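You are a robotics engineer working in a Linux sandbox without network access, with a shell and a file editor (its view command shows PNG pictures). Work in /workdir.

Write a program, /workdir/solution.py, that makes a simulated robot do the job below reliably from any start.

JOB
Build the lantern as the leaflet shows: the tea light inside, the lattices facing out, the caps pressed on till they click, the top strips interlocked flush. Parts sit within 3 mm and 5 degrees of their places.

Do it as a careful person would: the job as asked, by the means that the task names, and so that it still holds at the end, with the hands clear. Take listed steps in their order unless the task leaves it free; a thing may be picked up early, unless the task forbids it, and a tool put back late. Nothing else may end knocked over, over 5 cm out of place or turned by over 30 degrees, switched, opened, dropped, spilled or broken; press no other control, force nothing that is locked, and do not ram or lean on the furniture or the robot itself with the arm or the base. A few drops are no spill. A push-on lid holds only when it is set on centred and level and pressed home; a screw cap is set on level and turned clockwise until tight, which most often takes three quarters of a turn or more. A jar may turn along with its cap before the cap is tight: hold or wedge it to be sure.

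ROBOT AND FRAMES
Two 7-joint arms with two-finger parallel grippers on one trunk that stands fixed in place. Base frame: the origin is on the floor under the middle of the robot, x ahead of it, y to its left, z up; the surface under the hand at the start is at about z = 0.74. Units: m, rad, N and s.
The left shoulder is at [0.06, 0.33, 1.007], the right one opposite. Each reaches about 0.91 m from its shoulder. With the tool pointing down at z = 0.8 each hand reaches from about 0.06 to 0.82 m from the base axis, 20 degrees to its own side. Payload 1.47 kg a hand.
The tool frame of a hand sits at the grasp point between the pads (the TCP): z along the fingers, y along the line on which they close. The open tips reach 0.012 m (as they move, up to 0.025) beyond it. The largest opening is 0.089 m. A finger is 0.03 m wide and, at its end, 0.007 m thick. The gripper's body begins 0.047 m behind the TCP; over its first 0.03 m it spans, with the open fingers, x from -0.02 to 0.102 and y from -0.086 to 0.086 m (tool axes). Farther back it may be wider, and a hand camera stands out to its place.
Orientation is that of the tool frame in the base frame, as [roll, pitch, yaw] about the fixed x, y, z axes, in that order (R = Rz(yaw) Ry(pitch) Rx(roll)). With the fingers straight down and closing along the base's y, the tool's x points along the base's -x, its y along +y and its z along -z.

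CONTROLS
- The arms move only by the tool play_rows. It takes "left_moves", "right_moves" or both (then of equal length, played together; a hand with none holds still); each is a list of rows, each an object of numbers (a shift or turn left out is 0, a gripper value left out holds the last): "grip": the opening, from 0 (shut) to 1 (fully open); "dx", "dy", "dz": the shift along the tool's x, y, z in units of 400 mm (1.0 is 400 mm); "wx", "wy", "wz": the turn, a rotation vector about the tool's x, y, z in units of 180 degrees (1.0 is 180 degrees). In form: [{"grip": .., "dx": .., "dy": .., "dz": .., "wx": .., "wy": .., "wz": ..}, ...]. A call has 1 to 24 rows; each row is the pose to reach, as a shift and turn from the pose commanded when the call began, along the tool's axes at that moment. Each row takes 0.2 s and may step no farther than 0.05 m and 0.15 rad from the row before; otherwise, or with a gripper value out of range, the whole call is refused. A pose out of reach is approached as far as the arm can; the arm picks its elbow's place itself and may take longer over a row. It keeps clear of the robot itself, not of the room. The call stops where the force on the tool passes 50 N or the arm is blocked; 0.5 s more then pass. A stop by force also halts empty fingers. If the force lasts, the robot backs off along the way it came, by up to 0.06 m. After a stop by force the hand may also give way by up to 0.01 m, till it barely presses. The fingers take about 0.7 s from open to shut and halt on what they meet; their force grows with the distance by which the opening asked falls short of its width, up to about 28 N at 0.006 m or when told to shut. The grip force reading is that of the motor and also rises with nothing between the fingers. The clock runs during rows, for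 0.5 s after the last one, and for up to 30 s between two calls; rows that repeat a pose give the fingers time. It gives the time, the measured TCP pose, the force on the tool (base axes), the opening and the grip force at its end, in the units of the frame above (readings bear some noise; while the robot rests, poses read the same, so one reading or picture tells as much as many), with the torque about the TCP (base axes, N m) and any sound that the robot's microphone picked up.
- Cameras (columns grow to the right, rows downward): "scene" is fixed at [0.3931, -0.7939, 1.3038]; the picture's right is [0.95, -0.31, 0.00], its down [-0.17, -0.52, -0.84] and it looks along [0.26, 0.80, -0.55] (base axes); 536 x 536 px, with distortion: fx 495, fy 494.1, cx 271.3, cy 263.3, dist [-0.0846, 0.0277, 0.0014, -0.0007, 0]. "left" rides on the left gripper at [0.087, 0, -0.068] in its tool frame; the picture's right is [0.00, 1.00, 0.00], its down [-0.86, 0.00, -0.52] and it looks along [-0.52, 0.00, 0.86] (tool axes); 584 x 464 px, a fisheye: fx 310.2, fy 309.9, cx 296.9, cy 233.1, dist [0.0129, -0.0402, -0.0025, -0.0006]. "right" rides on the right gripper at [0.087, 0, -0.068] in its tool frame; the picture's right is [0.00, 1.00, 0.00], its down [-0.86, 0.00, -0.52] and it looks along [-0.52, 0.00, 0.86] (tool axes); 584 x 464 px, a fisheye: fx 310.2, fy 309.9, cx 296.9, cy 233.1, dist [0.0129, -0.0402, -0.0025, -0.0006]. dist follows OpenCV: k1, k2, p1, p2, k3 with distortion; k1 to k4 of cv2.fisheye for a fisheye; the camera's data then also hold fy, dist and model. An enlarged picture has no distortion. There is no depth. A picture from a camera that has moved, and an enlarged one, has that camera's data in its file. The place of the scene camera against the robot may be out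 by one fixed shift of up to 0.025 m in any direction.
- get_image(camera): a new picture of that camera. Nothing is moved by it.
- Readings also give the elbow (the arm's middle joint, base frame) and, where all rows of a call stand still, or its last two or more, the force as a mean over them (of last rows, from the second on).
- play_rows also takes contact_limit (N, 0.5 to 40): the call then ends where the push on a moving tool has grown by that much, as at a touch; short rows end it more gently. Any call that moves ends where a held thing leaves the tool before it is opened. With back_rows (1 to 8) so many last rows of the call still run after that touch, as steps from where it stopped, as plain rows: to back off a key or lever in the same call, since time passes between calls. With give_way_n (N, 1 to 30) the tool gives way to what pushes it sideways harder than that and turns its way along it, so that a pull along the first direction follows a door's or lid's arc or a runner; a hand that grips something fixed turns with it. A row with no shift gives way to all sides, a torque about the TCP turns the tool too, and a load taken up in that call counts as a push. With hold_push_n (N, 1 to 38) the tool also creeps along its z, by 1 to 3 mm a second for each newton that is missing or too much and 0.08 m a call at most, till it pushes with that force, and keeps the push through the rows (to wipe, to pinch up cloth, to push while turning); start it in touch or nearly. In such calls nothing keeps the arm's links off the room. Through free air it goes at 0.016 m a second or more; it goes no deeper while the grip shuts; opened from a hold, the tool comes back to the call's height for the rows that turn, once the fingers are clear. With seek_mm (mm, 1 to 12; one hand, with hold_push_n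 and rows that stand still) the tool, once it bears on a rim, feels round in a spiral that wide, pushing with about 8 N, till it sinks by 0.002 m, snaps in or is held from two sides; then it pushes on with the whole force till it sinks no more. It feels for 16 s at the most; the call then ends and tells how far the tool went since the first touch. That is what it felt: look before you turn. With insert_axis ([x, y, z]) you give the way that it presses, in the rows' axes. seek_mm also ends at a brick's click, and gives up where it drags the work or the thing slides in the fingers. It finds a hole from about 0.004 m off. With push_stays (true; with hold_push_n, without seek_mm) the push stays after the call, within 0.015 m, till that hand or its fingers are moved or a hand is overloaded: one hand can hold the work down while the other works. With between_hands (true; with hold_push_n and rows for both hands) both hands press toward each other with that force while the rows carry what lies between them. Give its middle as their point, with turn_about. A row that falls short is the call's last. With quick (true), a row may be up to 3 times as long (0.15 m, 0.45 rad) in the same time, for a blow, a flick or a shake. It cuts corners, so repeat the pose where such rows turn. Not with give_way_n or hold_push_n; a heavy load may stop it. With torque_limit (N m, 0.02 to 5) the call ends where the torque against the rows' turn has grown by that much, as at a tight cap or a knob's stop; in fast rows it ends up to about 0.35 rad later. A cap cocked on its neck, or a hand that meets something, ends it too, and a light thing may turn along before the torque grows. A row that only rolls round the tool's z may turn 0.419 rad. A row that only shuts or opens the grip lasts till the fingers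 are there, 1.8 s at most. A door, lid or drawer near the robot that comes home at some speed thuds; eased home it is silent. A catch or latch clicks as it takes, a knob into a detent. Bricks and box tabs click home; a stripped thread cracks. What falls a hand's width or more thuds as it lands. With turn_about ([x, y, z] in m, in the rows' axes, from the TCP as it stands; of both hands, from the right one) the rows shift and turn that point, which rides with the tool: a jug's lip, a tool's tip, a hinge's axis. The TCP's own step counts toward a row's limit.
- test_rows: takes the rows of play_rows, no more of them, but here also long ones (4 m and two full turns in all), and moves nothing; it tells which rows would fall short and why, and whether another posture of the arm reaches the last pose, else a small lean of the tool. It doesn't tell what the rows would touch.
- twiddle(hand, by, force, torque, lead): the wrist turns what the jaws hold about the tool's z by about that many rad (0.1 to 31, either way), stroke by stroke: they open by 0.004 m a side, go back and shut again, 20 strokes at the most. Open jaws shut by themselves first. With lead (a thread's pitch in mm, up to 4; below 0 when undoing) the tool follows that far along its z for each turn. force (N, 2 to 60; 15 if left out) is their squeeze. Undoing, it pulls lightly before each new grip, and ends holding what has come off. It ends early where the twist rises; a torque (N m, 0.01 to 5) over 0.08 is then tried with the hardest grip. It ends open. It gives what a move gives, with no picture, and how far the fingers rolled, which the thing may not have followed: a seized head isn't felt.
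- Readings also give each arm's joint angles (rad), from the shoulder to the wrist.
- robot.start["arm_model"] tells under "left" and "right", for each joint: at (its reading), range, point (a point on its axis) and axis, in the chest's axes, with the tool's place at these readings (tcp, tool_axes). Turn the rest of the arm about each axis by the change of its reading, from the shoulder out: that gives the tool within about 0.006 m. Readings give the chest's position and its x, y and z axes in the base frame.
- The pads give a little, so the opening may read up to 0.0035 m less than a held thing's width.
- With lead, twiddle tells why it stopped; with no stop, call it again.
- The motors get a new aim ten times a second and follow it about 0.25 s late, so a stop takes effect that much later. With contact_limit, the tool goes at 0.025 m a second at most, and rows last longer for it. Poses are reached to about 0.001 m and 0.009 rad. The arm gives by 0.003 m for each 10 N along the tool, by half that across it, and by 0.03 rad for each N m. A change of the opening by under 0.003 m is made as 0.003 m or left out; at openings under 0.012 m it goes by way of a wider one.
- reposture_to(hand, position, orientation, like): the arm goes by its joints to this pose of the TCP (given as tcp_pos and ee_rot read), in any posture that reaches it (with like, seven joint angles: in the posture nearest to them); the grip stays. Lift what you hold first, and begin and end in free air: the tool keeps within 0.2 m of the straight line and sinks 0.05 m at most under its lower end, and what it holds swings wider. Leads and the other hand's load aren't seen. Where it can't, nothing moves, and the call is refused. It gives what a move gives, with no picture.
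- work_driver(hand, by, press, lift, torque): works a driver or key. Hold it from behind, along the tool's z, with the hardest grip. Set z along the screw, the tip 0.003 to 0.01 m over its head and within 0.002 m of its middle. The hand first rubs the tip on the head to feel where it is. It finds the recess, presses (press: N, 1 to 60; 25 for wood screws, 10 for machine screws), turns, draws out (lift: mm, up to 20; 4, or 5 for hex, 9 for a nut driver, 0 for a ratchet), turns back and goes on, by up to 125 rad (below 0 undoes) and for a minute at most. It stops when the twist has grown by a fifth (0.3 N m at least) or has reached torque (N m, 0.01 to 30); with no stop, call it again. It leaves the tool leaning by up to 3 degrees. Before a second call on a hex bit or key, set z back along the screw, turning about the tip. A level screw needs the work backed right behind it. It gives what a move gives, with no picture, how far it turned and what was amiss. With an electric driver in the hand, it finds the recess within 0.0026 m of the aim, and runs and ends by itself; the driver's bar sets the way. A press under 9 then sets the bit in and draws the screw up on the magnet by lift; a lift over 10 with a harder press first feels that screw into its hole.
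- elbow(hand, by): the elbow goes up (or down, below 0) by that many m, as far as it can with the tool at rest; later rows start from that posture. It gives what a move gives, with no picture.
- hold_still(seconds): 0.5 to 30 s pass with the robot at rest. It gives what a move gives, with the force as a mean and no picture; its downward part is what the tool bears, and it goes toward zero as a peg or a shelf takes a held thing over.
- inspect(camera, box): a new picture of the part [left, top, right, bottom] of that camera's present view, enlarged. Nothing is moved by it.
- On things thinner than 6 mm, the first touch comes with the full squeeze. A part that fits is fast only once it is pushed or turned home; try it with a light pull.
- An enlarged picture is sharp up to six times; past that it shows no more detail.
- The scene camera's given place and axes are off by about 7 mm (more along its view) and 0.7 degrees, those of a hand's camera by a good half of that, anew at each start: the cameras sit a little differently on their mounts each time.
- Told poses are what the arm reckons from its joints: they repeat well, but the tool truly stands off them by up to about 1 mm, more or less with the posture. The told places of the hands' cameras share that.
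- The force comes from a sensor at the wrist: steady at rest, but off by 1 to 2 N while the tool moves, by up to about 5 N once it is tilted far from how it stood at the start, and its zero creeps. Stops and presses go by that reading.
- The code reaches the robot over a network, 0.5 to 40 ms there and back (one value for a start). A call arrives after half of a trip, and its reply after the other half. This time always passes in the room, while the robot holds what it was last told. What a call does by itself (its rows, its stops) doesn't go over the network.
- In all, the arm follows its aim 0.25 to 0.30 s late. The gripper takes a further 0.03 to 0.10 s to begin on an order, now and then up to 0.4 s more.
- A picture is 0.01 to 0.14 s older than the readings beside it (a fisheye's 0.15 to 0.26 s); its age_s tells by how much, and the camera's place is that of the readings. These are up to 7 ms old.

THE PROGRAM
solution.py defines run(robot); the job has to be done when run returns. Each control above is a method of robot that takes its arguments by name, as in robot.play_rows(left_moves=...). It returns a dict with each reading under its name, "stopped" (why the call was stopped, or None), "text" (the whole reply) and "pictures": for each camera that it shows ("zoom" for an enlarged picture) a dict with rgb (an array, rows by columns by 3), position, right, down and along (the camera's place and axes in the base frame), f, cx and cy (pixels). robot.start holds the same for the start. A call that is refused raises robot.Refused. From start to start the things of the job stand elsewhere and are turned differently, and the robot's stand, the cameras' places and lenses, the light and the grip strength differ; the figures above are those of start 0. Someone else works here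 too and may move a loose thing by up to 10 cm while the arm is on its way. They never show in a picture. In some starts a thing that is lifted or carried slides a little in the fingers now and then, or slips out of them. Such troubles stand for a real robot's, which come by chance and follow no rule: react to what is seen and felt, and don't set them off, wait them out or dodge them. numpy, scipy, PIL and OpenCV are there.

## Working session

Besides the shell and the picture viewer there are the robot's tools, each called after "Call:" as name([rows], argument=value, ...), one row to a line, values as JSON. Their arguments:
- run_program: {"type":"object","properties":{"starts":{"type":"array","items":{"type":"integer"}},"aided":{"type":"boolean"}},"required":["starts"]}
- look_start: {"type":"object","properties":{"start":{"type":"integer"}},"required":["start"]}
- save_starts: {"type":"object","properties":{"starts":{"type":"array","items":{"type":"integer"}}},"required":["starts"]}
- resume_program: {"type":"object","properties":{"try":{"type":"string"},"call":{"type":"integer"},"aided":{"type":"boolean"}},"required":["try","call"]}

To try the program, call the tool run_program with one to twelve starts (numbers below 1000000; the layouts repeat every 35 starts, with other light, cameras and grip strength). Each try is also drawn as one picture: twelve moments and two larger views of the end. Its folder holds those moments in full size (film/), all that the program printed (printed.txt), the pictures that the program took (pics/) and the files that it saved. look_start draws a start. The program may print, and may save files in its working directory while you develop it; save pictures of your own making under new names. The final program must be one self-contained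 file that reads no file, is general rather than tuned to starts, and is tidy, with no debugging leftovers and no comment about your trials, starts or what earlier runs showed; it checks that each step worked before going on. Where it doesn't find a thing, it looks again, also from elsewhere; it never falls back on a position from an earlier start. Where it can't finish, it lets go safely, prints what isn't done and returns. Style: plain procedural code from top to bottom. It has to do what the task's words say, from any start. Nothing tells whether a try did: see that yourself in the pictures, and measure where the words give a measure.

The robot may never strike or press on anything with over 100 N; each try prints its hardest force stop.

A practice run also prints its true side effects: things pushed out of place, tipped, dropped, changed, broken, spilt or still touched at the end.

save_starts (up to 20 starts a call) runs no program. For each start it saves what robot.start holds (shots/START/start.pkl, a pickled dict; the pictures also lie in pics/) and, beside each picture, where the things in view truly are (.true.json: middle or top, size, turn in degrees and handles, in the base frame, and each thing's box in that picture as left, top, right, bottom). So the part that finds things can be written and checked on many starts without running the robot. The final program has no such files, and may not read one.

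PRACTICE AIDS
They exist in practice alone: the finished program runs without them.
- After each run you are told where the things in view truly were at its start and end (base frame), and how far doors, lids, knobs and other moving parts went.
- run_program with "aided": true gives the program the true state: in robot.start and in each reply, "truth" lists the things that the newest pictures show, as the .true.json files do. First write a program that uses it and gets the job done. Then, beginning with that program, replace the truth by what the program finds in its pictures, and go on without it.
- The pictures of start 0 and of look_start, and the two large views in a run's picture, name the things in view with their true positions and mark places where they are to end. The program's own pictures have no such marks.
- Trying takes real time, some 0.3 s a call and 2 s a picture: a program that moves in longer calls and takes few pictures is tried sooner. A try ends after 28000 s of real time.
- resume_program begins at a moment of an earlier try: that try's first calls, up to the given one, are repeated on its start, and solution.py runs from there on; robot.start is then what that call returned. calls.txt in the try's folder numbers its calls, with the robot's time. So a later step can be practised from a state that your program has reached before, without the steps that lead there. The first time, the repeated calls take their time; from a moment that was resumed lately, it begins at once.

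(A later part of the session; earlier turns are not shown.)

```bash
cd /workdir; wc -l src/*.py; cat src/a_geom.py src/b_shapes.py src/c_fit.py
```

```text
    73 src/a_geom.py
   140 src/b_shapes.py
   171 src/c_fit.py
    94 src/d_arm.py
    73 src/e_map.py
   105 src/f_find.py
   164 src/g_move.py
   238 src/h_look.py
   180 src/i_plan.py
   452 src/j_work.py
   261 src/k_lost.py
   213 src/l_right.py
    42 src/z_run.py
  2206 total
import itertools

import cv2
import numpy as np
from scipy import ndimage
from scipy.optimize import least_squares
from scipy.spatial.transform import Rotation

MM = 0.001
DEG = np.pi / 180
UP = np.array([0.0, 0.0, 1.0])


# ---------------------------------------------------------------- poses (4 x 4 matrices)

def pose(position=(0, 0, 0), rotation=None):
    T = np.eye(4)
    T[:3, 3] = position
    if rotation is not None:
        T[:3, :3] = rotation
    return T


def turn(vector):
    return Rotation.from_rotvec(vector).as_matrix()


def level(x, y, z, yaw=0.0):
    return pose((x, y, z), turn(UP * yaw))


def inverse(T):
    return pose(-T[:3, :3].T @ T[:3, 3], T[:3, :3].T)


def apply(T, points):
    return np.asarray(points) @ T[:3, :3].T + T[:3, 3]


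def shifted(T, shift):
    moved = np.array(T)
    moved[..., :3, 3] += shift
    return moved


def from_vector(v):
    return pose(v[:3], turn(v[3:]))


def to_vector(T):
    return np.r_[T[:3, 3], Rotation.from_matrix(T[:3, :3]).as_rotvec()]


def near(A, B, shift, angle):
    """Whether two poses differ by less than that shift and turn."""
    change = to_vector(inverse(A) @ B)
    return np.linalg.norm(change[:3]) < shift and np.linalg.norm(change[3:]) < angle


def yaw_of(T):
    return np.arctan2(T[1, 0] - T[0, 1], T[0, 0] + T[1, 1])


def wrap(angle, period=2 * np.pi):
    return (angle + period / 2) % period - period / 2


def unit(v):
    return v / (np.linalg.norm(v, axis=-1, keepdims=True) + 1e-12)


def dot(a, b):
    return (a * b).sum(-1)


# ---------------------------------------------------------------- the kit's parts
# A shape has sample points on its edges (to match with pictures) and boxes (its solid).
# Its origin is the middle of the face that it rests on, with z up. Drawings are in mm.

def outline(half_x, half_y, corner=0.0, at=(0, 0)):
    """A rectangle, anticlockwise, with its corners cut."""
    x, y, c = half_x, half_y, corner
    points = [(x, y), (-x, y), (-x, -y), (x, -y)]
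    if c:
        points = [(x, y - c), (x - c, y), (c - x, y), (-x, y - c), (-x, c - y), (c - x, -y), (x - c, -y), (x, c - y)]
    return np.array(points, float) + at


def circle(radius, at=(0, 0)):
    a = np.arange(32) * np.pi / 16
    return radius * np.c_[np.cos(a), np.sin(a)] + at


def loft(rings, rounding=0.0, hole=False, rims=(True, True), sides=True):
    """Convex edges (start, end, two face normals, rounding) of a solid or hole through (outline, z) rings."""
    P = np.array([np.c_[ring, np.full(len(ring), z)] for ring, z in rings])
    if hole:
        P = P[:, ::-1]
    Q = np.roll(P, -1, axis=1)
    walls = unit(np.cross(Q[:-1] - P[:-1] + Q[1:] - P[1:], P[1:] - P[:-1]))
    lid = np.broadcast_to(UP, P[:1].shape)
    faces = np.concatenate([-lid, walls, lid])
    edges = []
    for k in range(len(P)):
        if (k > 0 or rims[0]) and (k < len(P) - 1 or rims[1]):
            edges += zip(P[k], Q[k], faces[k + 1], faces[k])
        if sides and k < len(P) - 1:
            edges += zip(P[k], P[k + 1], np.roll(walls[k], 1, axis=0), walls[k])
    return [(a, b, m, n, rounding) for a, b, m, n in edges if np.cross(m, n) @ (b - a) > 1e-6]


def prism(ring, low, high, rounding=0.0, **how):
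    return loft([(ring, low), (ring, high)], rounding, **how)


def lathe(profile, **how):
    return loft([(circle(radius), z) for radius, z in profile], **how)


def box(x0, x1, y0, y1, z0, z1):
    """A box as its pose and half sizes."""
    low, high = np.array([x0, y0, z0]) * MM, np.array([x1, y1, z1]) * MM
    return pose((low + high) / 2), np.abs(high - low) / 2


def round_boxes(radius, low, high):
    """Boxes that fill an upright cylinder from inside."""
    T, half = box(-0.92 * radius, 0.92 * radius, -0.38 * radius, 0.38 * radius, low, high)
    return [(level(0, 0, 0, k * np.pi / 4) @ T, half) for k in range(4)]


def placed(T, boxes, grow=0.0):
    return [(T @ B, half + grow) for B, half in boxes]


def shape(edges, boxes, spacing, axes=np.eye(3)):
    rows = []
    for a, b, m, n, rounding in edges:
        length = np.linalg.norm(b - a)
        count = max(1, int(length / spacing))
        for f in (np.arange(count) + 0.5) / count:
            rows.append((axes @ (a + f * (b - a)) * MM, axes @ (b - a) / length, axes @ m, axes @ n,
                         rounding * MM, length / count / spacing))
    names = ("points", "tangents", "normals_a", "normals_b", "rounding", "weights")
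    return dict(zip(names, map(np.array, zip(*rows))), boxes=boxes)


CORNERS = [(55, 55), (-55, 55), (-55, -55), (55, -55)]


def base_shape():
    edges = prism(outline(74, 74, 3), 0, 22, 1.0)
    edges += prism(circle(20), 16, 22, hole=True, rims=(False, True), sides=False)
    for at in CORNERS:
        edges += prism(outline(7.4, 7.4, at=at), 6, 22, 0.7, hole=True, rims=(False, True))
    return shape(edges, [box(-74, 74, -74, 74, 0, 22)], 2.5)


def light_shape():
    edges = lathe([(19, 0), (19, 17.5), (17.5, 19)])
    edges += lathe([(3, 19), (4.5, 26), (3.5, 33), (0.5, 40)], rims=(False, False))
    return shape(edges, round_boxes(19, 0, 19) + round_boxes(4, 19, 38), 2.0)


def post_shape():
    """It rests on its shoulder; the grooves face +x and +y."""
    g, d = 3.7, 6
    section = np.array([(11, -11), (11, -g), (d, -g), (d, g), (11, g), (11, 11), (g, 11), (g, d), (-g, d),
                        (-g, 11), (-11, 11), (-11, -11)], float)
    edges = prism(section, 0, 125, 0.6) + prism(outline(7, 7), -13, 0, 0.8, rims=(True, False))
    edges += lathe([(5, 125), (5, 148), (3, 150)], rims=(False, True))
    boxes = [box(-11, d, -11, d, 0, 125), box(d, 11, -11, -g, 0, 125), box(-11, -g, d, 11, 0, 125),
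             box(g, 11, g, 11, 0, 125), box(-7, 7, -7, 7, -13, 0)]
    return shape(edges, boxes + round_boxes(5, 125, 150), 2.5)


def panel_shape():
    """Its lattice faces -y."""
    return shape(prism(outline(48.5, 3, 0.9), 0, 124, 0.8), [box(-48.5, 48.5, -3, 3, 0, 124)], 2.5)


def frame_shape():
    side = [(42, -42)]
    for y in (-21, 21):
        side += [(42, y - 4.4), (56.5, y - 4.4), (56.5, y + 4.4), (42, y + 4.4)]
    inner = np.concatenate([np.array(side, float) @ turn(UP * k * np.pi / 2)[:2, :2].T for k in range(4)])
    edges = prism(outline(70, 70, 3), 0, 14, 0.8) + prism(inner, 6, 14, 0.8, hole=True, rims=(False, True))
    edges += prism(outline(42, 42), 0, 6, 0.8, hole=True, rims=(True, False))
    for at in CORNERS:
        edges += prism(circle(5.7, at), 0, 14, hole=True, rims=(False, True), sides=False)
    boxes = []
    for k in range(4):
        boxes += placed(level(0, 0, 0, k * np.pi / 2), [box(42, 70, -70, 70, 0, 14)])
    return shape(edges, boxes, 2.5)


def cap_shape():
    edges = lathe([(10, 0), (10, 11.5), (9.6, 13.6), (8.6, 15.5), (7, 17), (5, 18.2), (2.6, 18.9), (0.3, 19.2)], rims=(True, False))
    return shape(edges, round_boxes(10, 0, 14) + round_boxes(6, 14, 18), 1.5)


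def strip_shape(notches_up):
    side = [(56, -8), (56, 8)]
    for x in (21, -21):
        side += [(x + 4.3, 8), (x + 4.3, 0), (x - 4.3, 0), (x - 4.3, 8)]
    side = np.array(side + [(-56, 8), (-56, -8)], float) * (1 if notches_up else -1) + (0, 8)
    kept = (0, 8) if notches_up else (8, 16)
    boxes = [box(-56, 56, -4, 4, *kept)] + [box(a, b, -4, 4, 0, 16) for a, b in ((-56, -25.3), (-16.7, 16.7), (25.3, 56))]
    return shape(prism(side, -4, 4, 1.0), boxes, 2.0, turn((np.pi / 2, 0, 0)))


SHAPES = {"base": base_shape(), "light": light_shape(), "post": post_shape(), "panel": panel_shape(),
          "frame": frame_shape(), "cap": cap_shape(), "lower strip": strip_shape(True), "upper strip": strip_shape(False)}


# ---------------------------------------------------------------- fitting a shape to a picture

def told_camera(picture):
    axes = np.c_[picture["right"], picture["down"], picture["along"]]
    return pose(picture["position"], Rotation.from_matrix(axes).as_matrix())


def pixels(picture, local):
    """Where points, given in the camera's axes, show in the picture."""
    x, y, z = local[..., 0], local[..., 1], local[..., 2]
    if picture.get("model") == "fisheye":
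        radius = np.hypot(x, y) + 1e-9
        angle = np.minimum(np.arctan2(radius, z), 1.2)
        scale = angle * (1 + sum(k * angle ** (2 * i + 2) for i, k in enumerate(picture["dist"]))) / radius
    else:
        scale = 1 / np.maximum(z, 1e-3)
    return np.stack([picture["cx"] + picture["f"] * x * scale,
                     picture["cy"] + picture.get("fy", picture["f"]) * y * scale], axis=-1)


def project(picture, points):
    return pixels(picture, apply(inverse(picture["camera"]), points))


def inside(picture, uv, border=3):
    rows, columns = picture["rgb"].shape[:2]
    return (uv[..., 0] > border) & (uv[..., 0] < columns - border) & (uv[..., 1] > border) & (uv[..., 1] < rows - border)


def ray_hits(eye, rays, T, half):
    """After how many of their lengths the rays from the eye enter the box (infinite if they miss it)."""
    origin, rays = (eye - T[:3, 3]) @ T[:3, :3], rays @ T[:3, :3] + 1e-12
    a, b = (-half - origin) / rays, (half - origin) / rays
    enter, leave = np.minimum(a, b).max(axis=-1), np.maximum(a, b).min(axis=-1)
    return np.where((enter < leave) & (leave > 0), enter, np.inf)


def hidden(eye, points, boxes):
    """Which of the points lie behind one of the boxes, seen from the eye."""
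    result = np.zeros(len(points), bool)
    for T, half in boxes:
        result |= ray_hits(eye, points - eye, T, half) < 1
    return result


def visible_edges(picture, form, T, screens):
    """The shape's edge points that show in the picture: places (own axes), pixel normals and weights."""
    eye = apply(inverse(T), picture["camera"][:3, 3])
    a, b, tangents, rounding = form["normals_a"], form["normals_b"], form["tangents"], form["rounding"][:, None]
    sight = unit(eye - form["points"])
    facing_a, facing_b, bend = (a * sight).sum(1), (b * sight).sum(1), (a * b).sum(1)
    contour = (facing_a > 0) != (facing_b > 0)
    crease = (facing_a > 0) & (facing_b > 0) & (bend < 0.6)
    across = np.cross(tangents, sight)
    outward = unit(across) * np.sign((across * (a + b)).sum(1))[:, None]
    points = form["points"] + rounding * (np.where(contour[:, None], outward, unit(a + b)) - (a + b) / (1 + bend[:, None]))
    keep = np.flatnonzero((contour | crease) & (np.linalg.norm(across, axis=1) > 0.15))
    keep = keep[inside(picture, project(picture, apply(T, points[keep])))]
    keep = keep[~hidden(eye, points[keep], placed(np.eye(4), form["boxes"], -0.75 * MM) + placed(inverse(T), screens))]
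    along = project(picture, apply(T, points[keep] + tangents[keep] * MM)) - project(picture, apply(T, points[keep]))
    weights = form["weights"] * np.linalg.norm(across, axis=1) * np.where(contour, 1.0, 0.6)
    return points[keep], unit(along[:, ::-1] * (1, -1)), weights[keep]


def edge_strength(gradient, brightness):
    contrast = gradient / (brightness + 25)
    return contrast ** 2 / (contrast ** 2 + 0.035 ** 2)


def edge_maps(picture):
    """How strong an edge runs through each pixel, for eight directions, blurred widely and narrowly."""
    if "edge_maps" not in picture:
        image = cv2.GaussianBlur(picture["rgb"].astype(np.float32), (0, 0), 1.1)
        gx, gy = cv2.Sobel(image, -1, 1, 0, scale=1 / 8), cv2.Sobel(image, -1, 0, 1, scale=1 / 8)
        xx, xy, yy = (gx * gx).mean(2), (gx * gy).mean(2), (gy * gy).mean(2)
        strength = edge_strength(np.sqrt(xx + yy) / 1.5, image.mean(2))
        maps = []
        for angle in np.arange(8) * np.pi / 8:
            c, s = float(np.cos(angle)), float(np.sin(angle))
            maps.append(strength * ((c * c * xx + 2 * c * s * xy + s * s * yy) / (xx + yy + 1e-6)) ** 4)
        picture["edge_maps"] = [np.array([cv2.GaussianBlur(m, (0, 0), blur) for m in maps]) for blur in (3.5, 1.2)]
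    return picture["edge_maps"]


def edge_slopes(picture, points, normals, pivot):
    """By how many pixels each edge point moves along its normal for a unit shift or turn in the axes of pivot."""
    local = apply(inverse(pivot), points)
    uv = project(picture, points)
    return np.array([dot(project(picture, apply(pivot @ from_vector(d), local)) - uv, normals) for d in np.eye(6) * 1e-5]).T / 1e-5


def telling(slopes, weights, spread):
    """Weights (their sum is 1) that give the few edges which alone fix some direction their due."""
    scaled = slopes * spread * np.sqrt(weights)[:, None] / 8
    leverage = dot(scaled @ np.linalg.inv(scaled.T @ scaled + np.eye(6)), scaled)
    return (weights / weights.sum() + leverage / leverage.sum()) / 2


def search_pose(picture, form, T, pivot, spread, screens):
    """The best match among many poses round T; spread is their deviation in the axes of pivot."""
    points, normals, weights = visible_edges(picture, form, T, screens)
    if len(points) < 8:
        return T
    weights = telling(edge_slopes(picture, apply(T, points), normals, pivot), weights, spread)
    some, counts = np.unique(np.searchsorted(np.cumsum(weights), (np.arange(260) + 0.5) / 260), return_counts=True)
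    points = apply(inverse(pivot) @ T, points[some])
    directions = np.round(np.arctan2(normals[some, 1], normals[some, 0]) * 8 / np.pi).astype(int) % 8
    to_camera = inverse(picture["camera"]) @ pivot

    def best(draws, maps, count):
        moves = draws * spread
        moved = points @ Rotation.from_rotvec(moves[:, 3:]).as_matrix().transpose(0, 2, 1) + moves[:, None, :3]
        uv = pixels(picture, apply(to_camera, moved))
        at = np.clip(np.round(uv).astype(int), 0, np.array(maps.shape[:0:-1]) - 1)
        scores = (maps[directions, at[..., 1], at[..., 0]] * inside(picture, uv)) @ counts
        return draws[np.argsort(-scores * (1 - 0.005 * dot(draws, draws)))[:count]]

    random = np.random.default_rng(0)
    wide, narrow = edge_maps(picture)
    draws = best(random.normal(size=(5000, 6)) * random.uniform(0.3, 1.3, (5000, 1)), wide, 60)
    for scale, maps, count in ((0.3, wide, 40), (0.15, narrow, 25), (0.06, narrow, 10), (0.03, narrow, 1)):
        draws = best(np.r_[draws, np.repeat(draws, 30, axis=0) + scale * random.normal(size=(30 * len(draws), 6))], maps, count)
    return pivot @ from_vector(draws[0] * spread) @ inverse(pivot) @ T


def edge_peaks(picture, uv, normals):
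    """The edges that cross each point's normal: their offsets in pixels and their strengths."""
    steps = np.arange(-8, 8.1, 0.5)
    image = cv2.GaussianBlur(picture["rgb"].astype(np.float32), (0, 0), 0.7)
    profile = 0
    for side in (-2, -1, 0, 1, 2):
        at = (uv + side * normals[:, ::-1] * (1, -1))[:, None] + steps[:, None] * normals[:, None]
        profile += cv2.remap(image, at.astype(np.float32), None, cv2.INTER_CUBIC, borderMode=cv2.BORDER_REPLICATE) / 5
    slope = np.sqrt(((profile[:, 3:] - profile[:, :-3]) ** 2).mean(2)) / 1.5
    before, here, after = slope[:, :-2], slope[:, 1:-1], slope[:, 2:]
    peak = (here > before) & (here >= after)
    offsets = steps[2:-3] + 0.25 + peak * 0.25 * (after - before) / (2 * here - before - after + 1e-9)
    strengths = edge_strength(here, profile[:, 2:-3].mean(2)) * peak
    return offsets, strengths * np.sqrt(here / (here.max(axis=1, keepdims=True) + 1e-9))


def edges_found(picture, points, normals):
    """For each edge point, how surely the picture shows an edge there (0 to 1)."""
    offsets, strengths = edge_peaks(picture, project(picture, points), normals)
    return np.minimum((strengths * (abs(offsets) < 1.6)).max(axis=1) / 0.4, 1)


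def fit_shape(picture, form, guess, spread, screens=(), pivot=None, search=True):
    """Move a shape onto its edges in the picture. Returns its pose and the share of its edges that were found.
    spread: how far off the guess may be, in mm and degrees, in its own axes or those of pivot."""
    pivot = guess if pivot is None else pivot
    spread = np.array(spread) * ([MM] * 3 + [DEG] * 3)
    T = search_pose(picture, form, guess, pivot, spread, screens) if search else guess
    for widths in ((2.5, 2.0, 1.6, 1.3), (1.6, 1.3, 1.0, 1.0), (1.0, 0.9, 0.8, 0.8)):
        points, normals, weights = visible_edges(picture, form, T, screens)
        if len(points) < 8:
            return T, 0.0
        slopes = edge_slopes(picture, apply(T, points), normals, pivot)
        offsets, strengths = edge_peaks(picture, project(picture, apply(T, points)), normals)
        so_far, step = to_vector(inverse(pivot) @ T @ inverse(guess) @ pivot), np.zeros(6)
        for width in widths:
            pull = strengths * np.exp(-0.5 * ((offsets - (slopes @ step)[:, None]) / width) ** 2)
            total = pull.sum(1)
            trust = weights * total / (total + 0.15) / (2.0 * width) ** 2
            aims = (pull * offsets).sum(1) / (total + 1e-9)
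            step = np.linalg.solve(slopes.T @ (slopes * trust[:, None]) + np.diag(spread ** -2),
                                   slopes.T @ (trust * aims) - so_far / spread ** 2)
        T = from_vector(to_vector(pivot @ from_vector(step) @ inverse(pivot) @ T))
    return T, edges_found(picture, apply(T, points), normals) @ telling(slopes, weights, spread)
```

```bash
cd /workdir; cat src/d_arm.py src/e_map.py src/f_find.py
```

```text
# ---------------------------------------------------------------- the arms

HANDS = ("left", "right")
DOWN = np.diag([-1.0, 1.0, -1.0])
FULL_OPENING = 0.0888
UPPER_ARM, FOREARM, FOREARM_BEND, WRIST_OFFSET, WRIST_TO_TCP = 0.2977, 0.351, 0.2225, 0.0763, 0.2467

# What is known of the robot and the table; filled in by begin() and kept up to date as the work goes on.
cell = {}


class Trouble(Exception):
    """A step did not work out."""


def call(name, **arguments):
    reply = getattr(cell["robot"], name)(**arguments)
    if "left_tcp_pos" in reply:
        cell["reading"] = reply
    cell["snaps"] += str(reply.get("heard")).count("snap")
    return reply


def tool(hand):
    reading = cell["reading"]
    return pose(reading[hand + "_tcp_pos"], Rotation.from_euler("xyz", reading[hand + "_ee_rot"]).as_matrix())


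def opening(hand):
    return cell["reading"][hand + "_width"]


def aim(position, yaw, lean=(0.0, 0.0)):
    """A tool pose: fingers down, turned by yaw, then leant so that they point along lean (rad) as well."""
    return pose(position, turn((lean[1], -lean[0], 0)) @ turn(UP * yaw) @ DOWN)


def yaw_and_lean(hand, T):
    """The reverse of aim(). The yaw is counted so that the wrist's stop is never crossed between two poses."""
    fingers = T[:3, 2]
    lean = unit(fingers[:2]) * np.arccos(np.clip(-fingers[2], -1, 1))
    yaw = yaw_of(turn((-lean[1], lean[0], 0)) @ T[:3, :3] @ DOWN)
    out = T[:3, 3] - WRIST_TO_TCP * fingers - cell["shoulder"][hand]
    bearing = np.arctan2(out[1], out[0])
    return bearing + (yaw - bearing) % (2 * np.pi), lean


def wrist_places(hand, poses):
    """For tool poses: the middle of the wrist, and the way from there to the tool's axis."""
    fingers = poses[..., :3, 2]
    out = poses[..., :3, 3] - WRIST_TO_TCP * fingers - cell["shoulder"][hand]
    across = unit(out - dot(out, fingers)[..., None] * fingers)
    return cell["shoulder"][hand] + out - WRIST_OFFSET * across, across


def ease(hand, poses):
    """How far the arm is from its limits at these tool poses: below 0 is too near them, 1 or more is comfortable."""
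    wrist, across = wrist_places(hand, poses)
    out = wrist - cell["shoulder"][hand]
    stretch = np.linalg.norm(out, axis=-1)
    at_wrist = np.arccos(np.clip((FOREARM ** 2 + stretch ** 2 - UPPER_ARM ** 2) / (2 * FOREARM * stretch), -1, 1))
    slope = np.arctan2(dot(out, across), dot(out, poses[..., :3, 2])) - at_wrist
    roll_room = np.arccos(np.clip(-dot(poses[..., :3, 0], across), -1, 1))
    return np.min([(0.642 - stretch) / 0.06, (stretch - 0.2) / 0.06, (slope - FOREARM_BEND - 0.15) / 0.4,
                   (roll_room - 0.75) / 0.5, (wrist[..., 0] - 0.17) / 0.06], axis=0)


def between(hand, start, end, step=0.04, swing=0.12):
    """Poses from start (left out) to end, in steps of at most that length and turn."""
    (yaw0, lean0), (yaw1, lean1) = yaw_and_lean(hand, start), yaw_and_lean(hand, end)
    shift = end[:3, 3] - start[:3, 3]
    count = max(1, int(np.ceil(max(np.linalg.norm(shift) / step, (abs(yaw1 - yaw0) + np.linalg.norm(lean1 - lean0)) / swing))))
    return [aim(start[:3, 3] + f * shift, yaw0 + f * (yaw1 - yaw0), lean0 + f * (lean1 - lean0))
            for f in np.arange(1, count + 1) / count]


def play(hand, poses, width=None, **options):
    """Send the tool through the poses and keep track of its commanded pose. Returns why it was stopped, or None."""
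    for first in range(0, len(poses), 24):
        chunk, start = poses[first:first + 24], cell["command"][hand]
        steps = [to_vector(inverse(start) @ T) / ([0.4] * 3 + [np.pi] * 3) for T in chunk]
        rows = [dict(zip(("dx", "dy", "dz", "wx", "wy", "wz"), step.tolist())) for step in steps]
        if width is not None:
            rows[0]["grip"] = float(np.clip(width / FULL_OPENING, 0, 1))
        stopped = call("play_rows", **{hand + "_moves": rows}, **options)["stopped"]
        cell["command"][hand] = chunk[-1]
        if stopped:
            way = unit(chunk[-1][:3, 3] - start[:3, 3])
            on_line = shifted(start, way * dot(tool(hand)[:3, 3] - start[:3, 3], way))
            cell["command"][hand] = on_line if "line" in stopped else tool(hand)
            return stopped
    return None


# ---------------------------------------------------------------- the table, seen from above

MAP_CORNER, MAP_STEP, MAP_SIZE = np.array([0.2, -0.75]), 2 * MM, (450, 800)


def map_points(z, every=1):
    """The places of the map's cells; rows go along x, columns along y."""
    cells = np.moveaxis(np.mgrid[:MAP_SIZE[0]:every, :MAP_SIZE[1]:every], 0, -1)
    return np.dstack([MAP_CORNER + cells * MAP_STEP, np.full(cells.shape[:2], z)])


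def tints(picture):
    """Per pixel: how much redder it is than the green table top, how surely it shows that top (above 0: it does),
    and how much bluer and brighter it is."""
    if "tints" not in picture:
        image = cv2.GaussianBlur(picture["rgb"].astype(np.float32), (0, 0), 0.8)
        logs = np.log(image + 8)
        red, blue, bright = logs[..., 0] - logs[..., 1], logs[..., 2] - logs[..., 1], logs[..., 1]
        lit = (image[..., 1] > 36) & (image[..., 0] < 245)
        green = lit & (red < -0.04) & (blue < -0.03) & (red + blue < -0.15)
        if green.mean() > 0.02:
            cell["green"] = [np.median(tint[green]) for tint in (red, blue, bright)]
        red, blue, bright = (tint - usual for tint, usual in zip((red, blue, bright), cell["green"]))
        bare = np.minimum(0.065 - 0.5 * (red + blue), 0.19 - red)
        picture["tints"] = np.dstack([red, np.where(lit, bare, -0.05), blue, bright]).astype(np.float32)
    return picture["tints"]


def from_above(picture, image, points, outside):
    uv = project(picture, points).astype(np.float32)
    return cv2.remap(image, uv, None, cv2.INTER_LINEAR, borderMode=cv2.BORDER_CONSTANT, borderValue=(outside,) * 3)


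def calibrate(pictures, table):
    """Find how a hand's camera really sits on its mount, and the table's height: they are right
    when the mottle of the table top agrees between all the pictures."""
    count = len(pictures)
    prior = np.zeros((6 * count + 1,) * 2)
    prior[:-1, :-1] = (np.kron(np.ones((count, count)), np.diag([4 * MM] * 3 + [0.007] * 3) ** 2)
                       + np.kron(np.eye(count), np.diag([0.3 * MM] * 3 + [0.001] * 3) ** 2))
    prior[-1, -1] = (10 * MM) ** 2
    state = np.zeros(6 * count + 1)
    for blur in (3.0, 3.0, 2.0, 2.0, 1.2, 1.2, 1.0, 1.0):
        points = map_points(table + state[-1], 2)
        mottles, weights = [], []
        for k, picture in enumerate(pictures):
            picture["camera"] = told_camera(picture) @ from_vector(state[6 * k:6 * k + 6])
            red, bare = np.moveaxis(from_above(picture, cv2.GaussianBlur(tints(picture)[..., :2], (0, 0), 1), points, -1), -1, 0)
            steep = unit(picture["camera"][:3, 3] - points)[..., 2] > 0.55
            good = ndimage.binary_erosion((bare > 0.015) & steep, iterations=2).astype(float)
            fine, coarse = (ndimage.gaussian_filter(red * good, s) / (ndimage.gaussian_filter(good, s) + 1e-6) for s in (blur, 3 * blur))
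            mottles.append(fine - coarse)
            weights.append(ndimage.binary_erosion(good, iterations=int(2 * blur) + 1))
        mottles, weights = np.array(mottles), np.array(weights, float)
        shares = weights / np.maximum(weights.sum(0), 1)
        slope_x, slope_y = ((shares * g).sum(0) for g in np.gradient(mottles, 2 * MAP_STEP, axis=(1, 2)))
        errors = (mottles - (shares * mottles).sum(0)) * weights
        normal, gradient, mean = np.zeros_like(prior), np.zeros_like(state), np.zeros((*slope_x.shape, len(state)), np.float32)
        for k, picture in enumerate(pictures):
            rays, axes = points - picture["camera"][:3, 3], picture["camera"][:3, :3]
            slope = np.dstack([slope_x, slope_y, -(slope_x * rays[..., 0] + slope_y * rays[..., 1]) / rays[..., 2]])
            change = np.dstack([-slope @ axes, -np.cross(rays, slope) @ axes, slope[..., 2]]) * weights[k][..., None]
            own = np.r_[6 * k:6 * k + 6, len(state) - 1]
            normal[np.ix_(own, own)] += np.tensordot(change, change, ((0, 1), (0, 1)))
            gradient[own] += np.tensordot(errors[k], change, 2)
            mean[..., own] += change * np.sqrt(shares[k])[..., None]
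        mean = mean.reshape(-1, len(state)).astype(float)
        variance = 10 * blur ** 2 * (errors ** 2).sum() / weights.sum()
        state -= np.linalg.solve((normal - mean.T @ mean) / variance + np.linalg.inv(prior),
                                 gradient / variance + np.linalg.solve(prior, state))
    return from_vector(state[:-1].reshape(count, 6).mean(0)), table + state[-1]


# Footprints in mm: half length, half width (None if round) and half the opening.
FOOTPRINTS = {"leaflet": (96, 211, 0), "panel rack": (113, 62, 0), "post rack": (122, 23, 0), "base": (74, 74, 0),
              "frame": (70, 70, 42), "light": (19, None, 0), "lower strip": (56, 4, 0), "cap": (10, None, 0)}


def occupancy(pictures, z):
    """A map at that height: 1 where no picture shows bare table through the cell, -1 where one does."""
    points = map_points(z)
    bare = np.max([from_above(picture, tints(picture)[..., 1], points, -1) for picture in pictures], axis=0)
    return np.clip((0.022 - bare) / 0.02, -1, 1).astype(np.float32)


def table_area(occupied):
    """The cells of the green top."""
    labels, _ = ndimage.label(ndimage.binary_opening(occupied < 0, iterations=2))
    largest = labels == np.argmax(np.bincount(labels.ravel())[1:]) + 1
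    hull = cv2.convexHull(cv2.findNonZero(largest.astype(np.uint8)))
    return ndimage.binary_erosion(cv2.fillConvexPoly(np.zeros(MAP_SIZE, np.uint8), hull, 1), border_value=1)


def outside_by(footprint, x, y):
    """How far points lie outside a footprint (half length, half width or None if round, half opening), in mm."""
    length, width, hole = footprint
    distance = np.hypot(x, y) - length if width is None else np.maximum(abs(x) - length, abs(y) - width)
    return np.maximum(distance, hole - np.maximum(abs(x), abs(y))) if hole else distance


def footprint_cells(footprint, T, margin):
    local = apply(inverse(T), map_points(T[2, 3])) / MM
    return outside_by(footprint, local[..., 0], local[..., 1]) < margin


def match_footprint(occupied, footprint):
    """The best place for a footprint in the map: its score (1 at most) and its pose on the table."""
    reach = int((np.hypot(footprint[0], footprint[1] or 0) + 10) * MM / MAP_STEP)
    x, y = np.mgrid[-reach:reach + 1, -reach:reach + 1] * MAP_STEP / MM
    period = np.pi / 2 if footprint[0] == footprint[1] else np.pi

    def best_at(yaw):
        distance = outside_by(footprint, x * np.cos(yaw) + y * np.sin(yaw), y * np.cos(yaw) - x * np.sin(yaw))
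        solid, rim = np.clip(-distance / 2, 0, 1), np.clip(np.minimum(distance, 9 - distance) / 2, 0, 1)
        scores = cv2.filter2D(occupied, -1, (solid / solid.sum() - rim / rim.sum()) / 2, borderType=cv2.BORDER_CONSTANT)
        at = np.unravel_index(np.argmax(scores), scores.shape)
        return scores[at], yaw, at

    score, yaw, at = best_at(0.0)
    if footprint[1] is not None:
        score, yaw, at = max(best_at(a) for a in np.arange(0, period, 3 * DEG))
        score, yaw, at = max(best_at(yaw + a * DEG) for a in (-1.5, -0.75, 0, 0.75, 1.5))
    return score, level(*(MAP_CORNER + np.array(at) * MAP_STEP), cell["table"], wrap(yaw, period))


def take_footprint(occupied, name, least):
    """Find one such thing in the map and strike it out there. Returns its pose, or None."""
    score, T = match_footprint(occupied, FOOTPRINTS[name])
    if score < least:
        return None
    occupied[footprint_cells(FOOTPRINTS[name], T, 4) & (occupied > -0.5)] = 0
    return T


def take_strangers(occupied, pictures):
    """Boxes round the broad things that are left in the map, as high as the pictures allow them to be."""
    labels, count = ndimage.label(ndimage.binary_opening(occupied > 0, np.ones((11, 11))))
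    boxes = []
    for cells in (labels == k + 1 for k in range(count)):
        if cells.sum() * (MAP_STEP / MM) ** 2 < 2500:
            continue
        cells = ndimage.binary_dilation(cells, np.ones((3, 3)), iterations=15, mask=occupied > 0)
        points, height = map_points(cell["table"])[cells][::7], 0.02
        while height < 0.3 and np.mean(np.max([from_above(picture, tints(picture)[..., 1], (points + UP * height)[None], -1)
                                               for picture in pictures], axis=0) < 0.02) > 0.04:
            height += 0.02
        middle, size, angle = cv2.minAreaRect(points[:, :2].astype(np.float32))
        boxes.append((level(*middle, cell["table"] + height / 2, angle * DEG), np.r_[np.array(size) / 2 + 0.01, height / 2]))
        occupied[ndimage.binary_dilation(cells, iterations=2)] = 0
    return boxes


def leaflet_boxes(T):
    """The leaflet leans back from the front edge of its footprint."""
    sheet = T @ pose((-0.095, 0, 0), turn((0, 30 * DEG, 0)))
    return placed(sheet, [box(-4, 60, -212, 212, 0, 300)]) + placed(T, [box(-20, 97, -212, 212, 0, 120)])


def find_things(pictures):
    """Find the kit's parts, the boxes of all else that stands on the table, and those of the racks among them."""
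    occupied = occupancy(pictures, cell["table"] + 7 * MM)
    cell["area"] = table_area(occupied)
    occupied *= cell["area"]
    found = {name: take_footprint(occupied, name, 0.55) for name in ("leaflet", "panel rack", "base", "frame", "post rack")}
    fixtures, parts, racks = take_strangers(occupied, pictures), [], []
    if found["leaflet"] is not None:
        fixtures += leaflet_boxes(found["leaflet"])
    for kind, pitch, height, yaw in (("post", 65, 17, 0.0), ("panel", 60, 4, -np.pi / 2)):
        if found[kind + " rack"] is not None:
            length, width, _ = FOOTPRINTS[kind + " rack"]
            racks += placed(found[kind + " rack"], [box(-length, length, -width, width, 0, 17)])
            parts += [(kind, found[kind + " rack"] @ level((k - 1.5) * pitch * MM, 0, height * MM, yaw)) for k in range(4)]
    parts += [(kind, found[kind]) for kind in ("base", "frame")]
    for kind, count in (("light", 1), ("lower strip", 4), ("cap", 4)):
        parts += [(kind, take_footprint(occupied, kind, 0.62)) for _ in range(count)]
    return [dict(kind=kind, pose=T) for kind, T in parts if T is not None], racks + fixtures, racks
```

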